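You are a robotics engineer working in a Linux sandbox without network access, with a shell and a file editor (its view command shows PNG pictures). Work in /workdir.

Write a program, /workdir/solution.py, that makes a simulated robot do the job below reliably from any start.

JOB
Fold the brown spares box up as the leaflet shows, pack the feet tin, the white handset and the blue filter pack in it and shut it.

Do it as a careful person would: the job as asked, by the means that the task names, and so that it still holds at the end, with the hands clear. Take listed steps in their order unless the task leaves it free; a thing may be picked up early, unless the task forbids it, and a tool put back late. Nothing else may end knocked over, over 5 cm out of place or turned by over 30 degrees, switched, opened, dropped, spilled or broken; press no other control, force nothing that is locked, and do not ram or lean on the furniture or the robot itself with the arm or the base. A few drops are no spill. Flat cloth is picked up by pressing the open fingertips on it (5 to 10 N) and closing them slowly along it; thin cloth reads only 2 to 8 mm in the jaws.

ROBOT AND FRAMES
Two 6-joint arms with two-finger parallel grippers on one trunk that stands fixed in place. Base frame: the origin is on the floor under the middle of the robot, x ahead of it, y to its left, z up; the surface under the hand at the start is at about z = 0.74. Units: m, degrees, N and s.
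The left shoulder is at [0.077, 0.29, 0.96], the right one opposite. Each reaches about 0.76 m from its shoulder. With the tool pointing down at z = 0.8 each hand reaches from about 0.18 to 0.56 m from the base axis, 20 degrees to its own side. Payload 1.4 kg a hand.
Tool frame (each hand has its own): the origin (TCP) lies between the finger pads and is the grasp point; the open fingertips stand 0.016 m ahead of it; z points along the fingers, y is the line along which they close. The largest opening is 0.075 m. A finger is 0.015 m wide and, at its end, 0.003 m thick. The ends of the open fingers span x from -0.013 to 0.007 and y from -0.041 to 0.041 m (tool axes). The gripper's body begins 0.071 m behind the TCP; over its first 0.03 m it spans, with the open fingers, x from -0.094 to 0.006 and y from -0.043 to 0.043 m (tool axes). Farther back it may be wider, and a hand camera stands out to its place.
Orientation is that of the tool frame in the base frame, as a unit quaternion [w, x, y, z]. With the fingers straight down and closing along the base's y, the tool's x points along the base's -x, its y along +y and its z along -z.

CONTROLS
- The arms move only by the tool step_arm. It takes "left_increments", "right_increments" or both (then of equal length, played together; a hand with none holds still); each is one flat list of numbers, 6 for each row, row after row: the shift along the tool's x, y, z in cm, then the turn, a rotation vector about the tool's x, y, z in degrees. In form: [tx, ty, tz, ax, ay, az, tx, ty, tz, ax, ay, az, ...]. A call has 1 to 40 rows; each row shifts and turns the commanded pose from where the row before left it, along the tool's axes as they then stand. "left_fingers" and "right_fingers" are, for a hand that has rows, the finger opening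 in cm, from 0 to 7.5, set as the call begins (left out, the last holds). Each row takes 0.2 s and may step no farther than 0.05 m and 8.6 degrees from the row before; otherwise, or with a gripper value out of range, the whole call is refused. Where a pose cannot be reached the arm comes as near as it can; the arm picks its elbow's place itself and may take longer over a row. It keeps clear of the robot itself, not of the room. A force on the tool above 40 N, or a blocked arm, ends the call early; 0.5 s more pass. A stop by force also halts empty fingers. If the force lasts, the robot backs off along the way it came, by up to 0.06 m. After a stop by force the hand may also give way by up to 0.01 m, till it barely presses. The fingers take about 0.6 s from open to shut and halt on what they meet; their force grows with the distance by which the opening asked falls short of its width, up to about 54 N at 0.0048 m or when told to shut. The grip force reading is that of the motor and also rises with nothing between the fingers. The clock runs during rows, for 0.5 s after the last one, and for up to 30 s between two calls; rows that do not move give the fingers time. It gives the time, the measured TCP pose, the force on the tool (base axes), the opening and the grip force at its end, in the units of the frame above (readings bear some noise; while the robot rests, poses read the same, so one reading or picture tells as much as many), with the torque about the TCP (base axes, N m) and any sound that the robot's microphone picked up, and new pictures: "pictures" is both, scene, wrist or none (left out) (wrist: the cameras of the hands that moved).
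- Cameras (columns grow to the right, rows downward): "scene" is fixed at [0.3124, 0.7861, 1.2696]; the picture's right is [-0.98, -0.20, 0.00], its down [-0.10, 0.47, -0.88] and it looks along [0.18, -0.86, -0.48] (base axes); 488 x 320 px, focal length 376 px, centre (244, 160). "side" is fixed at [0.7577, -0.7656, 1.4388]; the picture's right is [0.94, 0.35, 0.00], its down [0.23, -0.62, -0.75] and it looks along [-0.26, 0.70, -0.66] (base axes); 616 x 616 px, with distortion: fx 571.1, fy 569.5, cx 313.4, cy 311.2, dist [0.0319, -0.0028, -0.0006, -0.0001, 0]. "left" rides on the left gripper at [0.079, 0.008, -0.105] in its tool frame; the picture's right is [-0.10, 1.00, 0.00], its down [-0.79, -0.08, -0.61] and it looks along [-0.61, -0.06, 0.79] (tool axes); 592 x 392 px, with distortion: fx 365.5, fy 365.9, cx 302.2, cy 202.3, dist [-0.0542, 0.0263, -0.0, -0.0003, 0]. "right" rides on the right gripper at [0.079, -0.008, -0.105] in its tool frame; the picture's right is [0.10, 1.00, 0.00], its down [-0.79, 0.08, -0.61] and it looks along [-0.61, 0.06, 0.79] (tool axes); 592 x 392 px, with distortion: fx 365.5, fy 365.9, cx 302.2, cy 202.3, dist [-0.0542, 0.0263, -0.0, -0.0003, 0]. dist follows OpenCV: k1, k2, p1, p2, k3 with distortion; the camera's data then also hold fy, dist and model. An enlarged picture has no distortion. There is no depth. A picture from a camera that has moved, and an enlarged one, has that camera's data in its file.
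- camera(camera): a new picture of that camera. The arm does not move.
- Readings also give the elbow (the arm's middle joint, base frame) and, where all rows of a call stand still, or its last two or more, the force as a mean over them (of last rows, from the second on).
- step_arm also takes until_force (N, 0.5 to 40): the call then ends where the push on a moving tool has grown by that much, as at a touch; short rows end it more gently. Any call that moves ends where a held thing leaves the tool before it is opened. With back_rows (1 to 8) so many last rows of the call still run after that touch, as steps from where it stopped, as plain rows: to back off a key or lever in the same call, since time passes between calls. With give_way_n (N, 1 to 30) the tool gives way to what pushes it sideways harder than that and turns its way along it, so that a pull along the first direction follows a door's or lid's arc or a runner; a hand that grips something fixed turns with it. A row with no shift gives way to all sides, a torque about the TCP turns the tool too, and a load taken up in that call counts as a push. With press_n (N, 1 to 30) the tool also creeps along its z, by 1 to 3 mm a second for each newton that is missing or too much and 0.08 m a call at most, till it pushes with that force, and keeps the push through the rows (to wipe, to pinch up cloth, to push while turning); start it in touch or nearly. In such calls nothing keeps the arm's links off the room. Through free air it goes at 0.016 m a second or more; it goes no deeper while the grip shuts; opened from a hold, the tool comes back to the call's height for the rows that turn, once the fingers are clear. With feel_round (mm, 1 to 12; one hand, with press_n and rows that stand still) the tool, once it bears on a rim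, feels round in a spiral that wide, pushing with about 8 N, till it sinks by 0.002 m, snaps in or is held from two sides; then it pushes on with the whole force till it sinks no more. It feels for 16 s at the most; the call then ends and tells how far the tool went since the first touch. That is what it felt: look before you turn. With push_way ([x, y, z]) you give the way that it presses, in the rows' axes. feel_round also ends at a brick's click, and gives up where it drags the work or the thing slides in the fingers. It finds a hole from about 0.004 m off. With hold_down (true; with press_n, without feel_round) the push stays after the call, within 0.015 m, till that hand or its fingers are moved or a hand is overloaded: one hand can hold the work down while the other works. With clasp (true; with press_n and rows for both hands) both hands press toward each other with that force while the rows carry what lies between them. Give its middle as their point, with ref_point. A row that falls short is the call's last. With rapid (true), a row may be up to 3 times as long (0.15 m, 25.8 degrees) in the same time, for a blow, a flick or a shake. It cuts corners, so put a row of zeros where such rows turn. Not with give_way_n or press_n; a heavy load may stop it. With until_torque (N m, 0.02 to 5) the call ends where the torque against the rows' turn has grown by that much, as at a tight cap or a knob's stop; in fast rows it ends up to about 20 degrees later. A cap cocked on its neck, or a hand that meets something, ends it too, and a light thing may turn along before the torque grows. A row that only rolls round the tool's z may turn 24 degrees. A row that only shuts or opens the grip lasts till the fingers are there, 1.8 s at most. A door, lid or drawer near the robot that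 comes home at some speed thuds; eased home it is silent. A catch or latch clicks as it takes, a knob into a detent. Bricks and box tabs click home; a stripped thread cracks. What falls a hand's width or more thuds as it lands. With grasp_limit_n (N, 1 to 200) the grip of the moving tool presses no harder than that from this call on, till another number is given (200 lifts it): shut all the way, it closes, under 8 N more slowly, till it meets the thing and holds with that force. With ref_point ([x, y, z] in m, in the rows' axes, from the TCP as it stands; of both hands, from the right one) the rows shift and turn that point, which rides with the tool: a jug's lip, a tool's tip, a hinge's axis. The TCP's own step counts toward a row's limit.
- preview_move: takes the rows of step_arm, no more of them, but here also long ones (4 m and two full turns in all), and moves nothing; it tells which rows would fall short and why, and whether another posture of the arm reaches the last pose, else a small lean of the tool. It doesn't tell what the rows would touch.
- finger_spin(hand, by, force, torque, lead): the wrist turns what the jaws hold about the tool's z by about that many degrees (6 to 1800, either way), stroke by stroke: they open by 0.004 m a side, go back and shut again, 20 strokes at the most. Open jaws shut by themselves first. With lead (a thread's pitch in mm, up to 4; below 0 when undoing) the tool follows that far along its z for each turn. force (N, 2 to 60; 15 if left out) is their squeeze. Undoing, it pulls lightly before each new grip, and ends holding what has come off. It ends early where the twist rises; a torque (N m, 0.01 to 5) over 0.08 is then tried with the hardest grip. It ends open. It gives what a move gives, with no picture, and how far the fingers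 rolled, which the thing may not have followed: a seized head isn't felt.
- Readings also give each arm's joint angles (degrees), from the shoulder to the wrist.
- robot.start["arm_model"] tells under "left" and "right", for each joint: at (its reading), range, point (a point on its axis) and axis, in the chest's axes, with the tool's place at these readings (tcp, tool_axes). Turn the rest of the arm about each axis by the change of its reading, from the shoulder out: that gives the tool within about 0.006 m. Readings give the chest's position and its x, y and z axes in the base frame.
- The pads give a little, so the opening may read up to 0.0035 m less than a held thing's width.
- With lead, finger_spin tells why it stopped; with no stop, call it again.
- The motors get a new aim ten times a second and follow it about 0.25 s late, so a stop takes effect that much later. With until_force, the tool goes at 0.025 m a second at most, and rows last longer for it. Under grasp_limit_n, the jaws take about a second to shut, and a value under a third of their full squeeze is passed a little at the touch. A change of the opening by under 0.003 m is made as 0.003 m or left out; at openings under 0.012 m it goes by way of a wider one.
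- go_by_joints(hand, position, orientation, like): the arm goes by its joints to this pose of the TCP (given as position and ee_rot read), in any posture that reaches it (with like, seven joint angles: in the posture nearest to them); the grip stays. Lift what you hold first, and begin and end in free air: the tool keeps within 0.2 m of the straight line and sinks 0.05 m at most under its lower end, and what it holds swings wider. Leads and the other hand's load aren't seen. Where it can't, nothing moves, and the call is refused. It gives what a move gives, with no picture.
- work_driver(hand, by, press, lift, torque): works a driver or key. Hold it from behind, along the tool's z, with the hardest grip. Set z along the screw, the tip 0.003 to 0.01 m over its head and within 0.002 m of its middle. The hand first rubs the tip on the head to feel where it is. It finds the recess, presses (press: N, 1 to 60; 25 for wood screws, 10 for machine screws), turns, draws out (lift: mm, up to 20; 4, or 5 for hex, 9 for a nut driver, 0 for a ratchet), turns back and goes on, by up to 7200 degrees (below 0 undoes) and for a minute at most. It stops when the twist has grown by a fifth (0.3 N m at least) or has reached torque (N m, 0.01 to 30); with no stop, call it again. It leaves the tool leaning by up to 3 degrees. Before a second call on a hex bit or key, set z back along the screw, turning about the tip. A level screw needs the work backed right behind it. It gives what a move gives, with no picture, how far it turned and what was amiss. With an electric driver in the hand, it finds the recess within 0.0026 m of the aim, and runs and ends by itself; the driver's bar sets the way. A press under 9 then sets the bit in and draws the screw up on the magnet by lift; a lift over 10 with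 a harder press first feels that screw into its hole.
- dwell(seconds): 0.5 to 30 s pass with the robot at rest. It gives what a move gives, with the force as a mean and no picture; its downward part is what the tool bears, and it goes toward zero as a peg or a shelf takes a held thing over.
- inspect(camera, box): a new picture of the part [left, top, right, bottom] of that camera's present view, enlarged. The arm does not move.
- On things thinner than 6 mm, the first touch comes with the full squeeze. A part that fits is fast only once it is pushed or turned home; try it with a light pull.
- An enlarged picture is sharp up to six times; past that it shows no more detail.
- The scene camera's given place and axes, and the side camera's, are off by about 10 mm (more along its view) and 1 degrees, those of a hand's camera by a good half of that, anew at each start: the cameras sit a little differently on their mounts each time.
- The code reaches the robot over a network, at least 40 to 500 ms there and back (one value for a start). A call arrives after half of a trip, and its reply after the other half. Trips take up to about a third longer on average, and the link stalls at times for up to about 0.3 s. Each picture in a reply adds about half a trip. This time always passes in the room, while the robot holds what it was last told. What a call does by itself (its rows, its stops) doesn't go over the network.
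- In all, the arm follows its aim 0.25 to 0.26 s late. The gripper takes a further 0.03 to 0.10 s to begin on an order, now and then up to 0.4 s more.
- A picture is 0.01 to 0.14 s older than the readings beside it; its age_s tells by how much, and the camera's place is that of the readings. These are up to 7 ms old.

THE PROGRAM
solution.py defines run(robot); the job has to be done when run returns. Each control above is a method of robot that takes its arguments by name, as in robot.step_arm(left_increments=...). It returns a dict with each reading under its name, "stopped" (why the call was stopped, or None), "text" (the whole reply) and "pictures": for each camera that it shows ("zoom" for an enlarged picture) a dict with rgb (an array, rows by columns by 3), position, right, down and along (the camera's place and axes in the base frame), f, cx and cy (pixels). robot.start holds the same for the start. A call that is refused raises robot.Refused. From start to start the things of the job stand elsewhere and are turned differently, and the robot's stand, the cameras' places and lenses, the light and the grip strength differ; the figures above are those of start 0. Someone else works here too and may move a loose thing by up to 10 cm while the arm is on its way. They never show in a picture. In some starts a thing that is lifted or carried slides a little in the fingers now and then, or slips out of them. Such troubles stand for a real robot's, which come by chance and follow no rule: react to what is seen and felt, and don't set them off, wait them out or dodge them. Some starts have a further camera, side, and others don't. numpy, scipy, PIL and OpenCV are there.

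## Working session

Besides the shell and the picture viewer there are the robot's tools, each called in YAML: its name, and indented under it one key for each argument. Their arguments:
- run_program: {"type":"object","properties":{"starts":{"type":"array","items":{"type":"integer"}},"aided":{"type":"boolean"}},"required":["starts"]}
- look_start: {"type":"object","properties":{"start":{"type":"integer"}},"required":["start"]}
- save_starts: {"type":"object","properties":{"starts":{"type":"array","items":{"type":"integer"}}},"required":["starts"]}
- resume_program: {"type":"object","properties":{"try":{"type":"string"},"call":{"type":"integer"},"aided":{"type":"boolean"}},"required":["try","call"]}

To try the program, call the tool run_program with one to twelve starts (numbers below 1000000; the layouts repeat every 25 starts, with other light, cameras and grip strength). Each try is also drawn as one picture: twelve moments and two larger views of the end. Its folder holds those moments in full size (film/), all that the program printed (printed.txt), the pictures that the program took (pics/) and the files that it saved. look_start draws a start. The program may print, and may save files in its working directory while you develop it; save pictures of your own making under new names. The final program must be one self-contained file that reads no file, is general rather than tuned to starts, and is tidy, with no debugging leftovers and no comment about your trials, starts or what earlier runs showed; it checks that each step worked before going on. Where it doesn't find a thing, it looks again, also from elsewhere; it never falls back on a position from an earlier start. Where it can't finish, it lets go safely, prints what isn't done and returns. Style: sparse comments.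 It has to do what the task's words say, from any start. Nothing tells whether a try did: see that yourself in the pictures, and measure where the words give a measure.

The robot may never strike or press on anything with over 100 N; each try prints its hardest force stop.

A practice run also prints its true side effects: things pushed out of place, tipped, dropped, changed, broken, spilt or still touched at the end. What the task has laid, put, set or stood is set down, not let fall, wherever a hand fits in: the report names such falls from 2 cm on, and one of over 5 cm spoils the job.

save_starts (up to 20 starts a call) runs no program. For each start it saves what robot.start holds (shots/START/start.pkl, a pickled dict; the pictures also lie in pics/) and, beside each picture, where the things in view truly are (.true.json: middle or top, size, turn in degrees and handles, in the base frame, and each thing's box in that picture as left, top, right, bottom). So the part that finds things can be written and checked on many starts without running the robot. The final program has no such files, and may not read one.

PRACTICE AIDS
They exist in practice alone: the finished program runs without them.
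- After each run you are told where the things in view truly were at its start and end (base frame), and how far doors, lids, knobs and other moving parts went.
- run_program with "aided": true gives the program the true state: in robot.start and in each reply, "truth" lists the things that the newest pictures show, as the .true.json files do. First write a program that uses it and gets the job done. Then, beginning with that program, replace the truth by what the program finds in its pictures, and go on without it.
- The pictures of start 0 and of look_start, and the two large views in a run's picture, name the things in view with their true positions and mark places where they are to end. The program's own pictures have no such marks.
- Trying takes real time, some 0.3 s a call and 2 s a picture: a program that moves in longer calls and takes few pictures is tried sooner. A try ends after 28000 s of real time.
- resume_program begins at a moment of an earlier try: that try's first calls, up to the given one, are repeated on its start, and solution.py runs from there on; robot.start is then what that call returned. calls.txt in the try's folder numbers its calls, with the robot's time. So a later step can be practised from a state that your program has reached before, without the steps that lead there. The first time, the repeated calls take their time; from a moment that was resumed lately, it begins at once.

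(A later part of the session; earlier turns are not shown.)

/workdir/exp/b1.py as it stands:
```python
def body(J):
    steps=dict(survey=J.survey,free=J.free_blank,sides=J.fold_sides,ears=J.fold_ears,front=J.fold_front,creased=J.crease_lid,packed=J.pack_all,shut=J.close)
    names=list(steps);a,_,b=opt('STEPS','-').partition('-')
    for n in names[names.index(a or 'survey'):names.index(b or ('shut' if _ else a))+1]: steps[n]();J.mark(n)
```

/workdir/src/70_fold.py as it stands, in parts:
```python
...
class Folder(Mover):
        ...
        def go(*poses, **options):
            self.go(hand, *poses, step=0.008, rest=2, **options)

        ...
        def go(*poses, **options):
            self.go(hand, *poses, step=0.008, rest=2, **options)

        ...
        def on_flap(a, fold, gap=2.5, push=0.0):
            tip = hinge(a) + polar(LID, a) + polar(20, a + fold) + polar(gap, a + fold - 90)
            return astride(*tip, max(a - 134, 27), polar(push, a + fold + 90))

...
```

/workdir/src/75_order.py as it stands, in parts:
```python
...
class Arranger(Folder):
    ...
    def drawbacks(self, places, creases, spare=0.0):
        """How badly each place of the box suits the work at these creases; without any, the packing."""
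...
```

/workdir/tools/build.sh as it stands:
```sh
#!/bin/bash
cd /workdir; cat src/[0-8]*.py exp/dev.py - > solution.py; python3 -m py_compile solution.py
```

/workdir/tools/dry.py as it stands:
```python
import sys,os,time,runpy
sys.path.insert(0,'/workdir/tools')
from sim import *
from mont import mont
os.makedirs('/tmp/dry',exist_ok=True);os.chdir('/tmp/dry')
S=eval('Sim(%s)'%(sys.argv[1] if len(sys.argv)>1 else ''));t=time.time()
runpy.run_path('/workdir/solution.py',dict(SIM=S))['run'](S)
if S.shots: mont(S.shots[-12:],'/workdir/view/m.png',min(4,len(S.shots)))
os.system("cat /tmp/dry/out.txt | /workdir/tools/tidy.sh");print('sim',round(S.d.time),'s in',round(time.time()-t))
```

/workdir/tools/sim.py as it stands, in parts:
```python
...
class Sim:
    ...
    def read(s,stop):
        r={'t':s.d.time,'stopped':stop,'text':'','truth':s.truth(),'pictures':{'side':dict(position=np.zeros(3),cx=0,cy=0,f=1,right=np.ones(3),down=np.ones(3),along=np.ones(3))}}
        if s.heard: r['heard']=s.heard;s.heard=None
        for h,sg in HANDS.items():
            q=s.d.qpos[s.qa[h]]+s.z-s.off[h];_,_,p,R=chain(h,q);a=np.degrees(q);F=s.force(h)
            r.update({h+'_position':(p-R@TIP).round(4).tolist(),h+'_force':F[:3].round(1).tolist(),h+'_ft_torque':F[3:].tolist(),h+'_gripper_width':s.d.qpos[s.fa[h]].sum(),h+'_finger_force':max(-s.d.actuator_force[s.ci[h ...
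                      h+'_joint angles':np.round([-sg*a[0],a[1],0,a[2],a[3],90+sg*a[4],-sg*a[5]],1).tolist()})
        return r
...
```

View /workdir/view/c110.png

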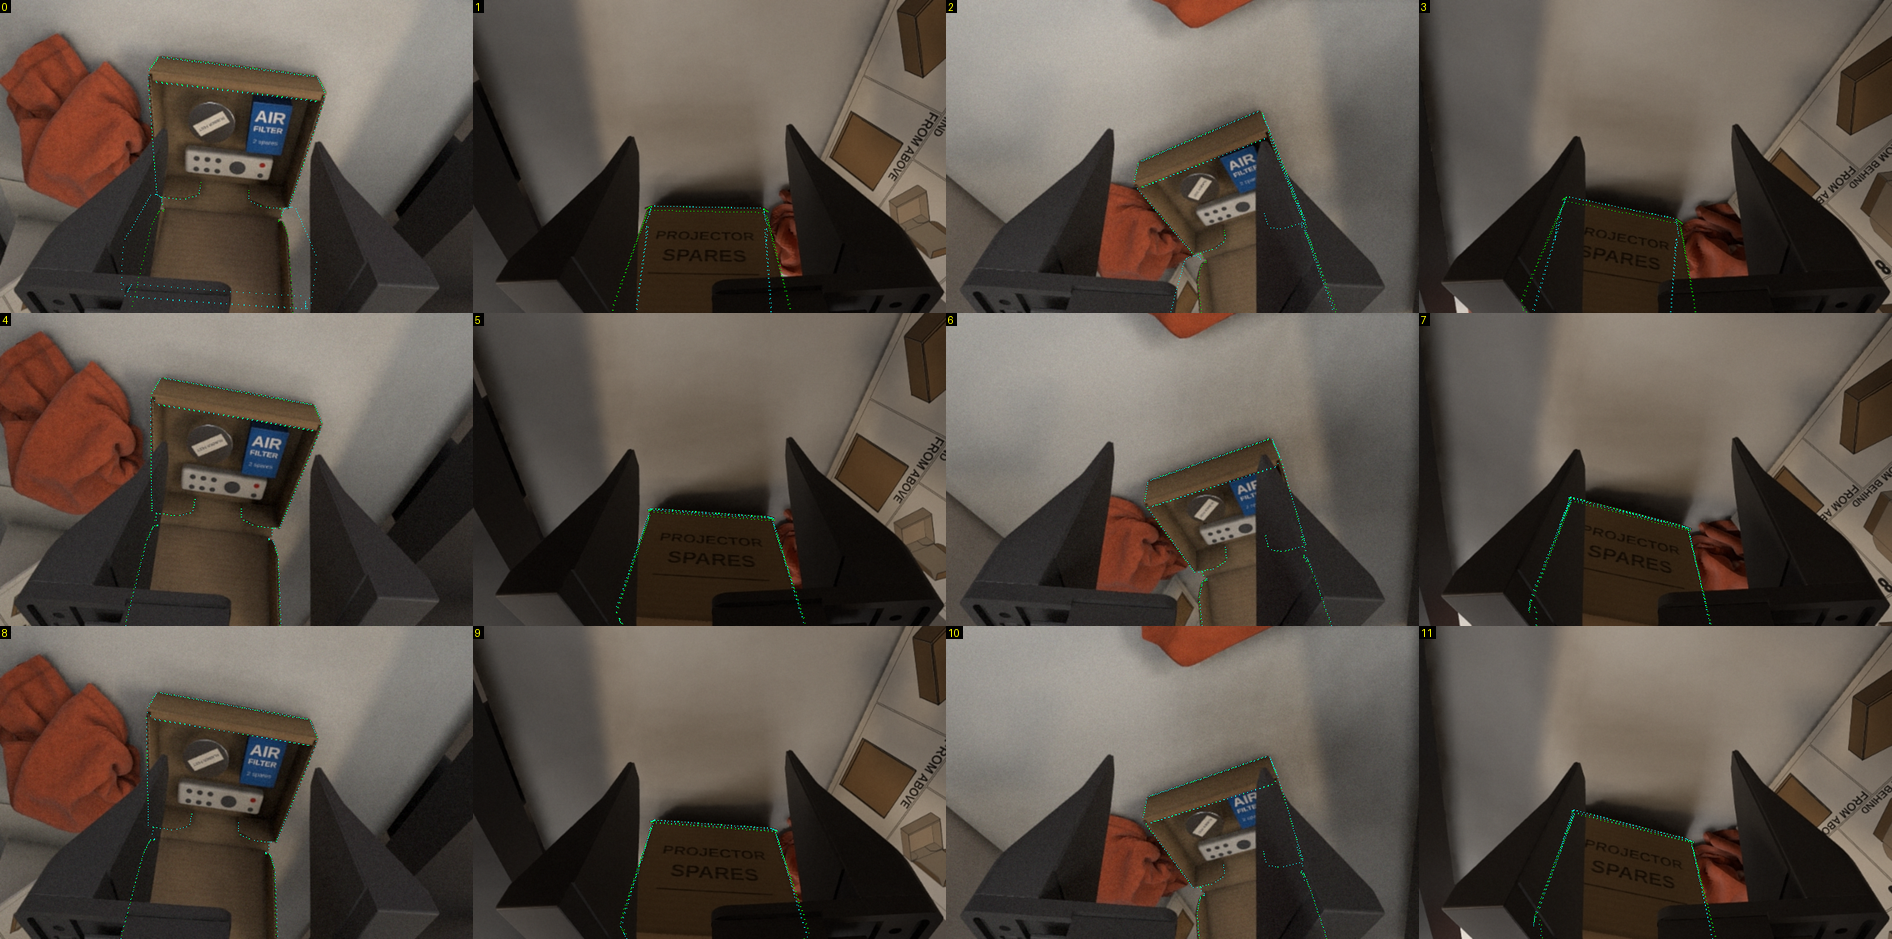

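```bash
cd /workdir; grep -n "on_flap" src/70_fold.py; grep -n "def settle" -A45 src/75_order.py
```

```text
338:        def on_flap(a, fold, gap=2.5, push=0.0):
359:        self.go(front, on_flap(151, flap, 35), on_flap(151, flap, 12), fingers=30, rest=0)
360:        self.go(front, on_flap(153, flap + 8, push=0.8), step=0.005)
363:        tuck = [on_flap(158, max(flap + 8, 82), push=1.5), on_flap(162, 104, push=4)]
365:        self.go(front, on_flap(166, 112, push=4), on_flap(170, 110, push=4), step=0.005)
80:    def settle(self, creases=()):
81-        """Slides the box to a better place if need be, and takes the things out of its way."""
82-        box, table = self.box, self.table
83-        places = np.mgrid[0.33:0.47:0.004, 0.02:0.22:0.008, -96:-83:2].reshape(3, -1).T
84-        places *= (1, box.mirror, np.radians(box.mirror))
85-        for _ in range(10):
86-            best = places[np.argmin(self.drawbacks(places, creases, 0.003))]
87-            way = np.array([(*box.place[:2], wrap(box.place[2], 2 * np.pi)), best])
88-            staying = np.subtract(*self.drawbacks(way, creases)) < 4
89-            way = way[[0, 0]] if staying else way
90-            taken = [*self.needed(np.linspace(*way, 12), ()), self.needed(way, creases)[1]]
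91-            off_way = table.off(*taken)
92-            in_way = [thing for thing in self.loose_things() if table.at(off_way, thing.outline()).min() < 0.005]
93-            if in_way:
94-                thing = in_way[0]
95-                self.locate(thing)
96-                if table.at(off_way, thing.outline()).min() < 0.005:
97-                    self.attempt("making room", self.park, thing, taken + [self.needed(way, ["front", "back"])[1]])
98-                    self.look()
99-            elif staying:
100-                return
101-            else:
102-                self.attempt("sliding the box", self.slide, best)
103-                table.update(self.look(), off_way < 0.02)
104-
105-    def room_round(self, thing, places, taken):
106-        """How far a thing would lie from everything else at each of these places."""
107-        table = self.table
108-        others = [t.outline() for t in self.things if t is not thing and t.place is not None]
109-        room = np.minimum.reduce([table.inland, table.off_cloth, table.off(*taken, *others)])
110-        return np.array([table.at(room, thing.outline(place)).min() for place in places])
111-
112-    def places_near(self, thing, turns, taken):
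113-        """Free places round a thing, those first that are near it, roomy and within easy reach."""
114-        moves = np.mgrid[-0.3:0.2:0.012, -0.24:0.25:0.012].reshape(2, -1).T
115-        places = np.array([(*(thing.place[:2] + move), turn) for move in moves for turn in turns])
116-        way, reach = cdist([thing.place[:2], arm_base(nearer_hand(thing.place))[:2]], places[:, :2])
117-        room = self.room_round(thing, places, taken)
118-        cost = way + 4 * np.maximum(np.abs(reach - 0.36) - 0.11, 0) + 3 * np.maximum(0.042 - room, 0)
119-        order = np.argsort(cost, kind="stable")
120-        return places[order[((room > 0.02) & (way > 0.02))[order]]]
121-
122-    def draw_clear(self, thing):
123-        """Draws a thing to a free place, if possible by a way that widens as it goes."""
124-        rim, shares = [self.box.rim()], vec(0.2, 0.4, 0.6, 0.8)
125-        places, now = self.places_near(thing, thing.place[2:], rim), self.room_round(thing, [thing.place], rim)[0]
```

```bash
cd /workdir; grep -n "def shut_lid" -A110 src/70_fold.py
```

```text
313:    def shut_lid(self):
314-        """One hand swings the lid over, then backs the box while the other tucks the flap in."""
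315-        arms, frame, back, front = self.arms, self.box.frame, self.back_hand, self.front_hand
316-        angle, flap = self.box.angles["back"] + 0.8 * self.box.angles["lid"], self.box.angles["flap"]
317-
318-        def hinge(a):
319-            return polar(WALL, min(a, 90)) + (HALF, CARD / 2)
320-
321-        def under(c, a, gap=6.0, push=0.8):
322-            lean = np.interp(a, (35, 90), (-45, c.lean))
323-            along = max(270 + lean, 180 + a)
324-            y, z = hinge(a) + polar(LID, a) + polar(36, along) + polar(gap, along + 90)
325-            return frame.pose(c.x, y, z, 180, c.lean_x, lean, push=(0, *polar(push, a + 90)))
326-
327-        def on_lid(c, a, radius, gap=3.0):
328-            y, z = hinge(a) + polar(radius, a) + polar(gap, a - 90)
329-            return frame.pose(c.x, y, z, 180, c.lean_x, c.lean, push=(0, *polar(0.9, a + 90)))
330-
331-        def backing(c, y, z, push=0.0):
332-            return frame.pose(10, y, z, 180, c.lean_x, c.lean, push=(0, -push, 0))
333-
334-        def astride(y, z, lean, push=(0, 0)):
335-            y, z = polar(16, lean) + (y, z)
336-            return frame.pose(0, y, z, 180, 0, lean, push=(0, *push))
337-
338-        def on_flap(a, fold, gap=2.5, push=0.0):
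339-            tip = hinge(a) + polar(LID, a) + polar(20, a + fold) + polar(gap, a + fold - 90)
340-            return astride(*tip, max(a - 134, 27), polar(push, a + fold + 90))
341-
342-        def work(c):
343-            return [under(c, angle, 35), under(c, 90), on_lid(c, 133, 128)], 0
344-
345-        halfway = frame.world(Shape({**self.box.angles, "back": 90, "lid": 42}).rim(carried_by(["lid"]))[0])
346-        c = self.plan_packed(work, halfway, 10, hold_heading=(170, 180, 190, 1), hold_lean_x=(-10, 0, 10, 3),
347-                             hold_lean_y=(35, 43, 48, 1), x=(-10, 0, 30, 3), lean=(-40, -20, -15, 4),
348-                             lean_x=(-25, 0, 0, 4))
349-        self.begin_held(c, raised(under(c, angle, 60), 0.08), 0)
350-        self.go(back, under(c, angle, 60, 0), under(c, angle, 14, 0), step=0.015, rest=0)
351-        self.go(back, *[under(c, a) for a in np.linspace(angle + 3, 90, 6)],
352-                *[on_lid(c, a, 128) for a in (100, 111, 122, 133)], step=0.012)
353-        radius = np.linalg.norm(frame.local(arms.pose(back)[0])[1:] - hinge(90))
354-        arms.bear(front, NO_PUSH)
355-        p, R = arms.pose(front)
356-        self.go(front, (p + 0.004 * UP, R), (p + 0.008 * UP - 0.09 * R[:, 2], R),
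357-                frame.pose(0, -150, 110, 180, 0, 30), step=0.02, rest=0)
358-        self.go(back, on_lid(c, 142, radius), on_lid(c, 151, radius), step=0.012)
359-        self.go(front, on_flap(151, flap, 35), on_flap(151, flap, 12), fingers=30, rest=0)
360-        self.go(front, on_flap(153, flap + 8, push=0.8), step=0.005)
361-        self.go(back, on_lid(c, 151, radius, 25)[:2], backing(c, HALF + 20, 75), backing(c, HALF + 20, 34), rest=0)
362-        self.go(back, backing(c, HALF + 4, 34), step=0.005)
363-        tuck = [on_flap(158, max(flap + 8, 82), push=1.5), on_flap(162, 104, push=4)]
364-        arms.move({front: tuck, back: [backing(c, HALF + 3, 34, push) for push in (1.5, 4)]}, step=0.005)
365-        self.go(front, on_flap(166, 112, push=4), on_flap(170, 110, push=4), step=0.005)
366-        arms.move({front: [astride(-76, 54, 25), astride(-83, 53, 5)], back: [backing(c, HALF + 4, 34)]}, step=0.005)
367-        self.go(front, astride(-84, 49, 0, (0, -5)), step=0.005, rest=2)
368-        self.go(back, backing(c, HALF + 15, 34))
```

```bash
cd /workdir; python3 - <<'E'
import re
p='src/70_fold.py'; s=open(p).read()
a='self.go(front, on_flap(151, flap, 35), on_flap(151, flap, 12), fingers=30, rest=0)'
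assert s.count(a)==1
s=s.replace(a,'self.go(front, on_flap(151, flap + 25, 41), on_flap(151, flap, 12), fingers=30, rest=0)')
open(p,'w').write(s)
p='src/75_order.py'; s=open(p).read()
a='staying = np.subtract(*self.drawbacks(way, creases)) < 4'
assert s.count(a)==1
s=s.replace(a,'staying = self.tin.packed or np.subtract(*self.drawbacks(way, creases)) < 4')
open(p,'w').write(s)
E
grep -n "packed" src/*.py; grep -n "settle(" src/*.py; cat src/90_run.py
```

```text
src/55_table.py:76:    """Something to be packed. Its axes are u along it and v across, in mm; slot is its place in the box."""
src/55_table.py:81:        self.place, self.packed, self.doubts, self.tried_at = None, False, 0, []
src/60_work.py:97:        packed = {thing: box.frame.local(thing.frame().origin) for thing in self.things if thing.packed}
src/60_work.py:113:        for thing, at in packed.items():
src/60_work.py:117:                thing.find(views, self.table, 0.04 if thing.packed else 0.11, 0.76)
src/70_fold.py:148:        c = (self.plan_packed(work, **ranges) if self.tin.packed
src/70_fold.py:278:    def plan_packed(self, work, avoid=None, press=16, **ranges):
src/70_fold.py:298:        c = self.plan_packed(work, x=(-20, 0, 30, 2), top=(65, 82, 82, 8), last=(5, 15, 20, 2), lean_x=(-25, 0, 0, 4))
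src/70_fold.py:346:        c = self.plan_packed(work, halfway, 10, hold_heading=(170, 180, 190, 1), hold_lean_x=(-10, 0, 10, 3),
src/75_order.py:23:        return [thing for thing in self.things if thing.place is not None and not (thing.packed or self.holds(thing))]
src/75_order.py:88:            staying = self.tin.packed or np.subtract(*self.drawbacks(way, creases)) < 4
src/80_job.py:76:            for top in (104, 110 if self.tin.packed else 182):
src/80_job.py:92:            thing.packed = self.holds(thing) and astray < 0.011 + 0.003 * tries
src/80_job.py:93:            if thing.packed:
src/90_run.py:17:    print("The box is folded, packed and shut.")
src/75_order.py:80:    def settle(self, creases=()):
src/75_order.py:156:            self.settle(creases)
src/80_job.py:100:            self.settle()


def run(robot):
    job = Job(robot)
    steps = {"finding the box": job.survey, "freeing it": job.free_blank, "folding the sides up": job.fold_sides,
             "turning the ears in": job.fold_ears, "locking the front wall": job.fold_front,
             "folding the lid's wings and flap": job.crease_lid, "packing": job.pack_all, "shutting the lid": job.close}
    try:
        for name in list(steps):
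            steps[name]()
            del steps[name]
            print(f"Done: {name}.")
    except (Failed, Hindered, robot.Refused, ValueError) as why:
        job.clear()
        print(f"Gave up: {why}. Not done: {', '.join(steps)}.")
        return
    print("The box is folded, packed and shut.")
```

```bash
cd /workdir; export OMP_NUM_THREADS=1; (echo "LIMIT=72"; cat exp/b1.py) | tools/build.sh; time timeout 200 python3 tools/dry.py "box=(.40,.10,-180),mu=(.8,.5,1)" 2>&1 | tail -30; cat src/*.py > solution.py; python3 -m py_compile solution.py
```

```text
 heard click, click
423 roll_front > front=90 ridge=91 inner=90 sN=89 eNf=90 sF=89 eFf=90 
459 spread_sides > at=393,115,-88.9 ridge=90 
== front 474 1min
474 folding > at=394,115,-88.7 wF=13 
491 folding > at=394,116,-89.0 wF=29 
508 folding > at=395,116,-88.9 wF=85 
528 folding > at=394,116,-89.0 flap=1 wN=13 
545 folding > at=393,116,-89.2 wN=28 
 STOP [('pinch', 1606)] +571 force limit
562 folding > at=395,116,-88.5 wN=61 
587 folding > at=395,116,-88.3 wN=92 
607 folding > at=395,114,-88.3 flap=13 
624 folding > at=395,112,-88.3 flap=32 eFb=87 
== creased 641 1min
624 folding > wF=84 
647 fetch > tin=425,137,-147 
 plan carry left lean=-40 tilt=6 0 0 along=4 180 room=-14
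665 fetch > eNb=91 hand=532,290,-161 
676 fetch > hand=396,67,-179 
 plan carry right lean=40 tilt=6 0 180 along=-5 0 room=-7
695 fetch > pack=529,-387,-98 
706 fetch > pack=350,138,93 
== packed 724 1min
724 raise_back_wall > 
724 raise_back_wall > at=392,117,-89.9 back=28 lid=-1 flap=62 wN=91 eNb=90 eFb=88 hand=392,74,177 
747 shut_lid > at=392,117,-89.7 front=89 back=87 lid=93 flap=85 eNb=89 wF=88 eFb=89 
== shut 777 1min
end 00:23 00:24 777 cpu 85 at=392,117,-89.7 front=89 ridge=90 inner=90 back=87 lid=93 flap=85 sN=89 wN=91 eNf=90 eNb=89 sF=89 wF=88 eFf=90 eFb=89
sim 1376 s in 85
real	1m25.621s
user	1m24.319s
sys	0m1.272s
```

```bash
cd /workdir; cp solution.py old/solution_072.py; cp -r src old/src_072; diff old/solution_070.py solution.py; wc solution.py
```

```text
1895c1895
<         self.go(front, on_flap(151, flap, 35), on_flap(151, flap, 12), fingers=30, rest=0)
---
>         self.go(front, on_flap(151, flap + 25, 41), on_flap(151, flap, 12), fingers=30, rest=0)
1992c1992
<             staying = np.subtract(*self.drawbacks(way, creases)) < 4
---
>             staying = self.tin.packed or np.subtract(*self.drawbacks(way, creases)) < 4
  2192  13269 108613 solution.py
```

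run_program:
  starts: [161,162,163,164,165,166,167,168,169,170,171,185]
  aided: false

```text
start 161: the program ran to its end; ended at 1770 s after 846 calls; force stops 0; side effects: none; picture: runs/072_start161/film.png
truly, at the start (base frame, m): brown spares box middle [0.482, 0.05, 0.741], turned 160.0 degrees; feet tin middle [0.63, 0.345, 0.752], turned -61.0 degrees; brown spares box inside top [0.481, 0.048, 0.743], turned 160.0 degrees; white handset middle [0.409, 0.289, 0.748], turned -88.0 degrees; blue filter pack middle [0.684, -0.303, 0.75], turned -180.0 degrees; brown spares box right front ear middle [0.416, 0.191, 0.741], turned to -0.0 degrees (shut 90.0, open 0.0); brown spares box right side middle [0.379, 0.086, 0.741], turned to 0.0 degrees (shut 90.0, open 0.0); brown spares box right back ear middle [0.343, -0.016, 0.741], turned to 0.0 degrees (shut 90.0, open 0.0); brown spares box right lid wing middle [0.316, -0.121, 0.741], turned to 0.0 degrees (shut 90.0, open 0.0); brown spares box front wall middle [0.518, 0.153, 0.741], turned to -0.0 degrees (shut 90.0, open 0.0); brown spares box wall top middle [0.527, 0.177, 0.741], turned to 0.0 degrees (shut 90.0, open 0.0); brown spares box inner wall middle [0.536, 0.201, 0.741], turned to 0.0 degrees (shut 90.0, open 0.0); brown spares box lid middle [0.41, -0.151, 0.741], turned to -0.0 degrees (shut 90.0, open 0.0); brown spares box back wall middle [0.445, -0.053, 0.741], turned to -0.0 degrees (shut 90.0, open 0.0); brown spares box lid flap middle [0.377, -0.245, 0.741], turned to 0.0 degrees (shut 90.0, open 0.0); brown spares box left front ear middle [0.622, 0.118, 0.741], turned to -0.0 degrees (shut 90.0, open 0.0)
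truly, at the end (base frame, m): brown spares box middle [0.38, 0.116, 0.741], turned 176.0 degrees; feet tin middle [0.409, 0.136, 0.755], turned -70.0 degrees; brown spares box inside top [0.38, 0.115, 0.743], turned 176.0 degrees; white handset middle [0.374, 0.067, 0.751], turned -94.0 degrees; blue filter pack middle [0.338, 0.144, 0.753], turned -3.0 degrees; brown spares box wall top middle [0.386, 0.2, 0.787], turned to 88.7 degrees (shut 90.0, open 0.0); brown spares box right front ear middle [0.327, 0.203, 0.764], turned to 89.6 degrees (shut 90.0, open 0.0); brown spares box front wall middle [0.386, 0.203, 0.764], turned to 89.3 degrees (shut 90.0, open 0.0); brown spares box lid flap middle [0.385, 0.191, 0.769], turned to 86.8 degrees (shut 90.0, open 0.0); brown spares box inner wall middle [0.385, 0.196, 0.765], turned to 90.4 degrees (shut 90.0, open 0.0); brown spares box left front ear middle [0.444, 0.196, 0.764], turned to 89.6 degrees (shut 90.0, open 0.0); brown spares box lid middle [0.38, 0.109, 0.787], turned to 92.7 degrees (shut 90.0, open 0.0); brown spares box right lid wing middle [0.297, 0.118, 0.769], turned to 87.6 degrees (shut 90.0, open 0.0); brown spares box right side middle [0.293, 0.122, 0.764], turned to 89.1 degrees (shut 90.0, open 0.0); folded orange t-shirt middle [0.433, -0.458, 0.771], turned -89.0 degrees; brown spares box left lid wing middle [0.462, 0.107, 0.769], turned to 88.3 degrees (shut 90.0, open 0.0)
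truly, parts that move: brown spares box right front ear turns from 90 (shut) to 0 (open) degrees: -0 at the start, -37.2 to 172 on the way, 89.6 at the end; brown spares box right side turns from 90 (shut) to 0 (open) degrees: 0 at the start, 0 to 151.5 on the way, 89.1 at the end; brown spares box right back ear turns from 90 (shut) to 0 (open) degrees: 0 at the start, -37.7 to 172 on the way, 89.3 at the end; brown spares box right lid wing turns from 90 (shut) to 0 (open) degrees: 0 at the start, 0 to 159.1 on the way, 87.6 at the end; brown spares box front wall turns from 90 (shut) to 0 (open) degrees: -0 at the start, -0.1 to 90.6 on the way, 89.3 at the end; brown spares box wall top turns from 90 (shut) to 0 (open) degrees: 0 at the start, 0 to 97.6 on the way, 88.7 at the end; brown spares box inner wall turns from 90 (shut) to 0 (open) degrees: 0 at the start, -0.1 to 110.8 on the way, 90.4 at the end; brown spares box lid turns from 90 (shut) to 0 (open) degrees: -0 at the start, -0.4 to 92.7 on the way, 92.7 at the end
Done: finding the box.
Done: freeing it.
Done: folding the sides up.
Done: turning the ears in.
Done: locking the front wall.
Done: folding the lid's wings and flap.
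Done: packing.
Done: shutting the lid.
The box is folded, packed and shut.

start 162: the program ran to its end; ended at 2008 s after 866 calls; force stops 0; side effects: none; picture: runs/072_start162/film.png
truly, at the start (base frame, m): brown spares box middle [0.414, 0.143, 0.741], turned 173.0 degrees; feet tin middle [0.498, 0.509, 0.752], turned -17.0 degrees; brown spares box inside top [0.413, 0.141, 0.743], turned 173.0 degrees; white handset middle [0.34, 0.431, 0.748], turned 99.0 degrees; blue filter pack middle [0.656, -0.238, 0.75], turned 155.0 degrees; brown spares box right front ear middle [0.318, 0.266, 0.741], turned to -0.0 degrees (shut 90.0, open 0.0); brown spares box right lid wing middle [0.29, -0.061, 0.741], turned to 0.0 degrees (shut 90.0, open 0.0); brown spares box right back ear middle [0.293, 0.047, 0.741], turned to 0.0 degrees (shut 90.0, open 0.0); brown spares box right side middle [0.305, 0.155, 0.741], turned to 0.0 degrees (shut 90.0, open 0.0); brown spares box front wall middle [0.426, 0.251, 0.741], turned to -0.0 degrees (shut 90.0, open 0.0); brown spares box lid middle [0.389, -0.069, 0.741], turned to -0.0 degrees (shut 90.0, open 0.0); brown spares box wall top middle [0.429, 0.277, 0.741], turned to 0.0 degrees (shut 90.0, open 0.0); brown spares box inner wall middle [0.432, 0.302, 0.741], turned to 0.0 degrees (shut 90.0, open 0.0); brown spares box back wall middle [0.401, 0.034, 0.741], turned to -0.0 degrees (shut 90.0, open 0.0); brown spares box lid flap middle [0.378, -0.168, 0.741], turned to 0.0 degrees (shut 90.0, open 0.0); brown spares box left lid wing middle [0.488, -0.083, 0.741], turned to 0.0 degrees (shut 90.0, open 0.0)
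truly, at the end (base frame, m): brown spares box middle [0.407, 0.139, 0.741], turned -179.0 degrees; feet tin middle [0.432, 0.157, 0.755], turned -44.0 degrees; brown spares box inside top [0.407, 0.138, 0.743], turned -179.0 degrees; white handset middle [0.406, 0.091, 0.751], turned 90.0 degrees; blue filter pack middle [0.358, 0.165, 0.753], turned -178.0 degrees; brown spares box wall top middle [0.406, 0.223, 0.787], turned to 89.5 degrees (shut 90.0, open 0.0); folded orange t-shirt middle [0.384, -0.31, 0.771], turned -90.0 degrees; brown spares box right front ear middle [0.348, 0.222, 0.764], turned to 89.6 degrees (shut 90.0, open 0.0); brown spares box front wall middle [0.406, 0.226, 0.764], turned to 89.3 degrees (shut 90.0, open 0.0); folded orange t-shirt middle [0.382, -0.308, 0.75], turned -93.0 degrees; brown spares box lid flap middle [0.406, 0.215, 0.769], turned to 86.8 degrees (shut 90.0, open 0.0); brown spares box inner wall middle [0.406, 0.219, 0.764], turned to 89.6 degrees (shut 90.0, open 0.0); brown spares box left front ear middle [0.464, 0.223, 0.764], turned to 89.6 degrees (shut 90.0, open 0.0); brown spares box lid middle [0.407, 0.132, 0.787], turned to 92.6 degrees (shut 90.0, open 0.0); brown spares box right lid wing middle [0.325, 0.134, 0.769], turned to 88.3 degrees (shut 90.0, open 0.0); brown spares box right side middle [0.32, 0.138, 0.764], turned to 89.1 degrees (shut 90.0, open 0.0)
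truly, parts that move: brown spares box right front ear turns from 90 (shut) to 0 (open) degrees: -0 at the start, -47.3 to 172 on the way, 89.6 at the end; brown spares box right lid wing turns from 90 (shut) to 0 (open) degrees: 0 at the start, 0 to 161.8 on the way, 88.3 at the end; brown spares box right back ear turns from 90 (shut) to 0 (open) degrees: 0 at the start, -47.7 to 171.7 on the way, 89.3 at the end; brown spares box right side turns from 90 (shut) to 0 (open) degrees: 0 at the start, 0 to 154.4 on the way, 89.1 at the end; brown spares box front wall turns from 90 (shut) to 0 (open) degrees: -0 at the start, -0.1 to 90.5 on the way, 89.3 at the end; brown spares box lid turns from 90 (shut) to 0 (open) degrees: -0 at the start, -0.4 to 92.6 on the way, 92.6 at the end; brown spares box wall top turns from 90 (shut) to 0 (open) degrees: 0 at the start, 0 to 97.7 on the way, 89.5 at the end; brown spares box inner wall turns from 90 (shut) to 0 (open) degrees: 0 at the start, -0.1 to 110.7 on the way, 89.6 at the end
Done: finding the box.
Done: freeing it.
Done: folding the sides up.
Done: turning the ears in.
Done: locking the front wall.
Done: folding the lid's wings and flap.
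Done: packing.
raising the back wall: the jaws missed the flap
raising the back wall: the jaws missed the flap
Done: shutting the lid.
The box is folded, packed and shut.

start 163: the program ran to its end; ended at 1890 s after 859 calls; force stops 0; side effects: none; picture: runs/072_start163/film.png
truly, at the start (base frame, m): brown spares box middle [0.434, 0.121, 0.741], turned 166.0 degrees; feet tin middle [0.375, 0.392, 0.752], turned 33.0 degrees; brown spares box inside top [0.433, 0.119, 0.743], turned 166.0 degrees; white handset middle [0.548, 0.425, 0.748], turned -33.0 degrees; blue filter pack middle [0.617, -0.232, 0.75], turned -34.0 degrees; brown spares box right lid wing middle [0.284, -0.064, 0.741], turned to 0.0 degrees (shut 90.0, open 0.0); brown spares box right back ear middle [0.301, 0.043, 0.741], turned to 0.0 degrees (shut 90.0, open 0.0); brown spares box lid middle [0.381, -0.086, 0.741], turned to -0.0 degrees (shut 90.0, open 0.0); brown spares box back wall middle [0.407, 0.015, 0.741], turned to -0.0 degrees (shut 90.0, open 0.0); brown spares box right front ear middle [0.356, 0.256, 0.741], turned to -0.0 degrees (shut 90.0, open 0.0); brown spares box lid flap middle [0.356, -0.182, 0.741], turned to 0.0 degrees (shut 90.0, open 0.0); brown spares box right side middle [0.328, 0.148, 0.741], turned to 0.0 degrees (shut 90.0, open 0.0); brown spares box front wall middle [0.461, 0.227, 0.741], turned to -0.0 degrees (shut 90.0, open 0.0); brown spares box wall top middle [0.467, 0.252, 0.741], turned to 0.0 degrees (shut 90.0, open 0.0); brown spares box left lid wing middle [0.476, -0.113, 0.741], turned to 0.0 degrees (shut 90.0, open 0.0); brown spares box inner wall middle [0.474, 0.276, 0.741], turned to 0.0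 degrees (shut 90.0, open 0.0)
truly, at the end (base frame, m): brown spares box middle [0.419, 0.095, 0.741], turned 179.0 degrees; brown spares box inside top [0.419, 0.093, 0.743], turned 179.0 degrees; white handset middle [0.41, 0.046, 0.751], turned -92.0 degrees; blue filter pack middle [0.373, 0.127, 0.753], turned 0.0 degrees; brown spares box wall top middle [0.42, 0.179, 0.787], turned to 88.4 degrees (shut 90.0, open 0.0); folded orange t-shirt middle [0.433, -0.359, 0.771], turned -89.0 degrees; brown spares box front wall middle [0.42, 0.182, 0.764], turned to 89.3 degrees (shut 90.0, open 0.0); brown spares box lid flap middle [0.42, 0.17, 0.768], turned to 86.6 degrees (shut 90.0, open 0.0); brown spares box inner wall middle [0.42, 0.175, 0.765], turned to 90.7 degrees (shut 90.0, open 0.0); folded orange t-shirt middle [0.431, -0.355, 0.75], turned -91.0 degrees; brown spares box left front ear middle [0.478, 0.178, 0.764], turned to 89.6 degrees (shut 90.0, open 0.0); brown spares box lid middle [0.419, 0.088, 0.786], turned to 92.8 degrees (shut 90.0, open 0.0); brown spares box right lid wing middle [0.336, 0.092, 0.769], turned to 87.5 degrees (shut 90.0, open 0.0); brown spares box right side middle [0.332, 0.096, 0.764], turned to 89.1 degrees (shut 90.0, open 0.0); brown spares box left lid wing middle [0.502, 0.09, 0.769], turned to 87.5 degrees (shut 90.0, open 0.0); brown spares box back wall middle [0.418, 0.007, 0.764], turned to 87.2 degrees (shut 90.0, open 0.0)
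truly, parts that move: brown spares box right lid wing turns from 90 (shut) to 0 (open) degrees: 0 at the start, 0 to 162.8 on the way, 87.5 at the end; brown spares box right back ear turns from 90 (shut) to 0 (open) degrees: 0 at the start, -48.9 to 172 on the way, 89.3 at the end; brown spares box lid turns from 90 (shut) to 0 (open) degrees: -0 at the start, -0.4 to 92.8 on the way, 92.8 at the end; brown spares box back wall turns from 90 (shut) to 0 (open) degrees: -0 at the start, -0.1 to 90.6 on the way, 87.2 at the end; brown spares box right front ear turns from 90 (shut) to 0 (open) degrees: -0 at the start, -48.5 to 172 on the way, 89.6 at the end; brown spares box lid flap turns from 90 (shut) to 0 (open) degrees: 0 at the start, 0 to 113.3 on the way, 86.6 at the end; brown spares box right side turns from 90 (shut) to 0 (open) degrees: 0 at the start, 0 to 154.8 on the way, 89.1 at the end; brown spares box front wall turns from 90 (shut) to 0 (open) degrees: -0 at the start, -1.9 to 90.5 on the way, 89.3 at the end
Done: finding the box.
Done: freeing it.
Done: folding the sides up.
Done: turning the ears in.
Done: locking the front wall.
Done: folding the lid's wings and flap.
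Done: packing.
Done: shutting the lid.
The box is folded, packed and shut.

start 164: the program ran to its end; ended at 1696 s after 822 calls; force stops 2, the hardest at 40 N; side effects: none; picture: runs/072_start164/film.png
truly, at the start (base frame, m): brown spares box middle [0.417, 0.161, 0.741], turned 177.0 degrees; feet tin middle [0.351, 0.437, 0.752], turned -12.0 degrees; brown spares box inside top [0.417, 0.16, 0.743], turned 177.0 degrees; white handset middle [0.591, 0.382, 0.748], turned -72.0 degrees; blue filter pack middle [0.663, -0.333, 0.75], turned 74.0 degrees; brown spares box right lid wing middle [0.305, -0.049, 0.741], turned to 0.0 degrees (shut 90.0, open 0.0); brown spares box right front ear middle [0.315, 0.279, 0.741], turned to -0.0 degrees (shut 90.0, open 0.0); brown spares box right back ear middle [0.301, 0.059, 0.741], turned to 0.0 degrees (shut 90.0, open 0.0); brown spares box right side middle [0.308, 0.168, 0.741], turned to 0.0 degrees (shut 90.0, open 0.0); brown spares box lid middle [0.404, -0.052, 0.741], turned to -0.0 degrees (shut 90.0, open 0.0); brown spares box front wall middle [0.423, 0.27, 0.741], turned to -0.0 degrees (shut 90.0, open 0.0); brown spares box wall top middle [0.425, 0.296, 0.741], turned to 0.0 degrees (shut 90.0, open 0.0); brown spares box back wall middle [0.41, 0.052, 0.741], turned to -0.0 degrees (shut 90.0, open 0.0); brown spares box inner wall middle [0.426, 0.322, 0.741], turned to 0.0 degrees (shut 90.0, open 0.0); brown spares box lid flap middle [0.398, -0.151, 0.741], turned to 0.0 degrees (shut 90.0, open 0.0); brown spares box left lid wing middle [0.503, -0.061, 0.741], turned to 0.0 degrees (shut 90.0, open 0.0)
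truly, at the end (base frame, m): brown spares box middle [0.414, 0.088, 0.741], turned -178.0 degrees; feet tin middle [0.441, 0.113, 0.755], turned -144.0 degrees; white handset middle [0.41, 0.038, 0.751], turned -88.0 degrees; blue filter pack middle [0.368, 0.115, 0.753], turned -176.0 degrees; brown spares box wall top middle [0.41, 0.171, 0.787], turned to 88.0 degrees (shut 90.0, open 0.0); brown spares box front wall middle [0.41, 0.174, 0.764], turned to 89.3 degrees (shut 90.0, open 0.0); brown spares box right front ear middle [0.352, 0.168, 0.764], turned to 89.6 degrees (shut 90.0, open 0.0); brown spares box lid flap middle [0.411, 0.163, 0.77], turned to 87.0 degrees (shut 90.0, open 0.0); brown spares box inner wall middle [0.41, 0.167, 0.765], turned to 91.2 degrees (shut 90.0, open 0.0); brown spares box left front ear middle [0.469, 0.173, 0.764], turned to 89.6 degrees (shut 90.0, open 0.0); folded orange t-shirt middle [0.433, -0.408, 0.771], turned -89.0 degrees; folded orange t-shirt middle [0.431, -0.405, 0.75], turned -91.0 degrees; brown spares box lid middle [0.414, 0.08, 0.787], turned to 92.4 degrees (shut 90.0, open 0.0); brown spares box right lid wing middle [0.331, 0.08, 0.77], turned to 87.5 degrees (shut 90.0, open 0.0); brown spares box right side middle [0.327, 0.084, 0.764], turned to 89.1 degrees (shut 90.0, open 0.0); brown spares box left lid wing middle [0.496, 0.087, 0.77], turned to 88.5 degrees (shut 90.0, open 0.0)
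truly, parts that move: brown spares box right lid wing turns from 90 (shut) to 0 (open) degrees: 0 at the start, 0 to 158.2 on the way, 87.5 at the end; brown spares box right front ear turns from 90 (shut) to 0 (open) degrees: -0 at the start, -42 to 172 on the way, 89.6 at the end; brown spares box right back ear turns from 90 (shut) to 0 (open) degrees: 0 at the start, -42.4 to 172 on the way, 89.3 at the end; brown spares box right side turns from 90 (shut) to 0 (open) degrees: 0 at the start, 0 to 153 on the way, 89.1 at the end; brown spares box lid turns from 90 (shut) to 0 (open) degrees: -0 at the start, -0.4 to 92.4 on the way, 92.4 at the end; brown spares box front wall turns from 90 (shut) to 0 (open) degrees: -0 at the start, -0.1 to 90.6 on the way, 89.3 at the end; brown spares box wall top turns from 90 (shut) to 0 (open) degrees: 0 at the start, 0 to 97.6 on the way, 88 at the end; brown spares box back wall turns from 90 (shut) to 0 (open) degrees: -0 at the start, -0.1 to 90.6 on the way, 87.1 at the end
Done: finding the box.
Done: freeing it.
Done: folding the sides up.
Done: turning the ears in.
Done: locking the front wall.
Done: folding the lid's wings and flap.
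Done: packing.
Done: shutting the lid.
The box is folded, packed and shut.

start 165: the program ran to its end; ended at 1615 s after 785 calls; force stops 0; side effects: none; picture: runs/072_start165/film.png
truly, at the start (base frame, m): brown spares box middle [0.435, -0.009, 0.741], turned 177.0 degrees; feet tin middle [0.398, 0.29, 0.752], turned 73.0 degrees; brown spares box inside top [0.434, -0.011, 0.743], turned 177.0 degrees; white handset middle [0.517, 0.375, 0.748], turned 100.0 degrees; blue filter pack middle [0.634, -0.351, 0.75], turned -37.0 degrees; folded orange t-shirt middle [0.383, -0.458, 0.771], turned -89.0 degrees; folded orange t-shirt middle [0.381, -0.455, 0.75], turned -91.0 degrees; brown spares box right front ear middle [0.331, 0.108, 0.741], turned to -0.0 degrees (shut 90.0, open 0.0); brown spares box lid flap middle [0.419, -0.321, 0.741], turned to 0.0 degrees (shut 90.0, open 0.0); brown spares box inner wall middle [0.443, 0.152, 0.741], turned to 0.0 degrees (shut 90.0, open 0.0); brown spares box wall top middle [0.441, 0.126, 0.741], turned to 0.0 degrees (shut 90.0, open 0.0); brown spares box front wall middle [0.44, 0.1, 0.741], turned to -0.0 degrees (shut 90.0, open 0.0); brown spares box right side middle [0.326, -0.003, 0.741], turned to 0.0 degrees (shut 90.0, open 0.0); brown spares box right lid wing middle [0.324, -0.22, 0.741], turned to 0.0 degrees (shut 90.0, open 0.0); brown spares box lid middle [0.424, -0.222, 0.741], turned to 0.0 degrees (shut 90.0, open 0.0); brown spares box left front ear middle [0.549, 0.097, 0.741], turned to -0.0 degrees (shut 90.0, open 0.0)
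truly, at the end (base frame, m): brown spares box middle [0.399, 0.1, 0.741], turned 177.0 degrees; feet tin middle [0.43, 0.122, 0.755], turned -46.0 degrees; brown spares box inside top [0.399, 0.098, 0.743], turned 177.0 degrees; white handset middle [0.395, 0.053, 0.751], turned 86.0 degrees; blue filter pack middle [0.359, 0.132, 0.753], turned -3.0 degrees; brown spares box wall top middle [0.403, 0.183, 0.787], turned to 86.9 degrees (shut 90.0, open 0.0); brown spares box right front ear middle [0.345, 0.186, 0.764], turned to 89.6 degrees (shut 90.0, open 0.0); brown spares box front wall middle [0.404, 0.187, 0.764], turned to 89.3 degrees (shut 90.0, open 0.0); brown spares box lid flap middle [0.403, 0.175, 0.769], turned to 86.9 degrees (shut 90.0, open 0.0); brown spares box inner wall middle [0.403, 0.18, 0.765], turned to 92.2 degrees (shut 90.0, open 0.0); brown spares box left front ear middle [0.462, 0.18, 0.764], turned to 89.6 degrees (shut 90.0, open 0.0); brown spares box lid middle [0.399, 0.093, 0.787], turned to 92.5 degrees (shut 90.0, open 0.0); brown spares box right lid wing middle [0.316, 0.1, 0.77], turned to 88.1 degrees (shut 90.0, open 0.0); brown spares box right side middle [0.312, 0.104, 0.764], turned to 89.1 degrees (shut 90.0, open 0.0); folded orange t-shirt middle [0.383, -0.458, 0.771], turned -89.0 degrees; folded orange t-shirt middle [0.381, -0.455, 0.75], turned -91.0 degrees
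truly, parts that move: brown spares box right front ear turns from 90 (shut) to 0 (open) degrees: -0 at the start, -33.3 to 172 on the way, 89.6 at the end; brown spares box lid flap turns from 90 (shut) to 0 (open) degrees: 0 at the start, 0 to 112.9 on the way, 86.9 at the end; brown spares box inner wall turns from 90 (shut) to 0 (open) degrees: 0 at the start, 0 to 108 on the way, 92.2 at the end; brown spares box wall top turns from 90 (shut) to 0 (open) degrees: 0 at the start, 0 to 97.6 on the way, 86.9 at the end; brown spares box front wall turns from 90 (shut) to 0 (open) degrees: -0 at the start, -0.1 to 90.6 on the way, 89.3 at the end; brown spares box right side turns from 90 (shut) to 0 (open) degrees: 0 at the start, 0 to 150.5 on the way, 89.1 at the end; brown spares box right lid wing turns from 90 (shut) to 0 (open) degrees: 0 at the start, 0 to 163.7 on the way, 88.1 at the end; brown spares box lid turns from 90 (shut) to 0 (open) degrees: 0 at the start, -0.4 to 92.5 on the way, 92.5 at the end
Done: finding the box.
Done: freeing it.
Done: folding the sides up.
Done: turning the ears in.
Done: locking the front wall.
Done: folding the lid's wings and flap.
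Done: packing.
Done: shutting the lid.
The box is folded, packed and shut.

start 166: the program ran to its end; ended at 2028 s after 958 calls; force stops 0; side effects: none; picture: runs/072_start166/film.png
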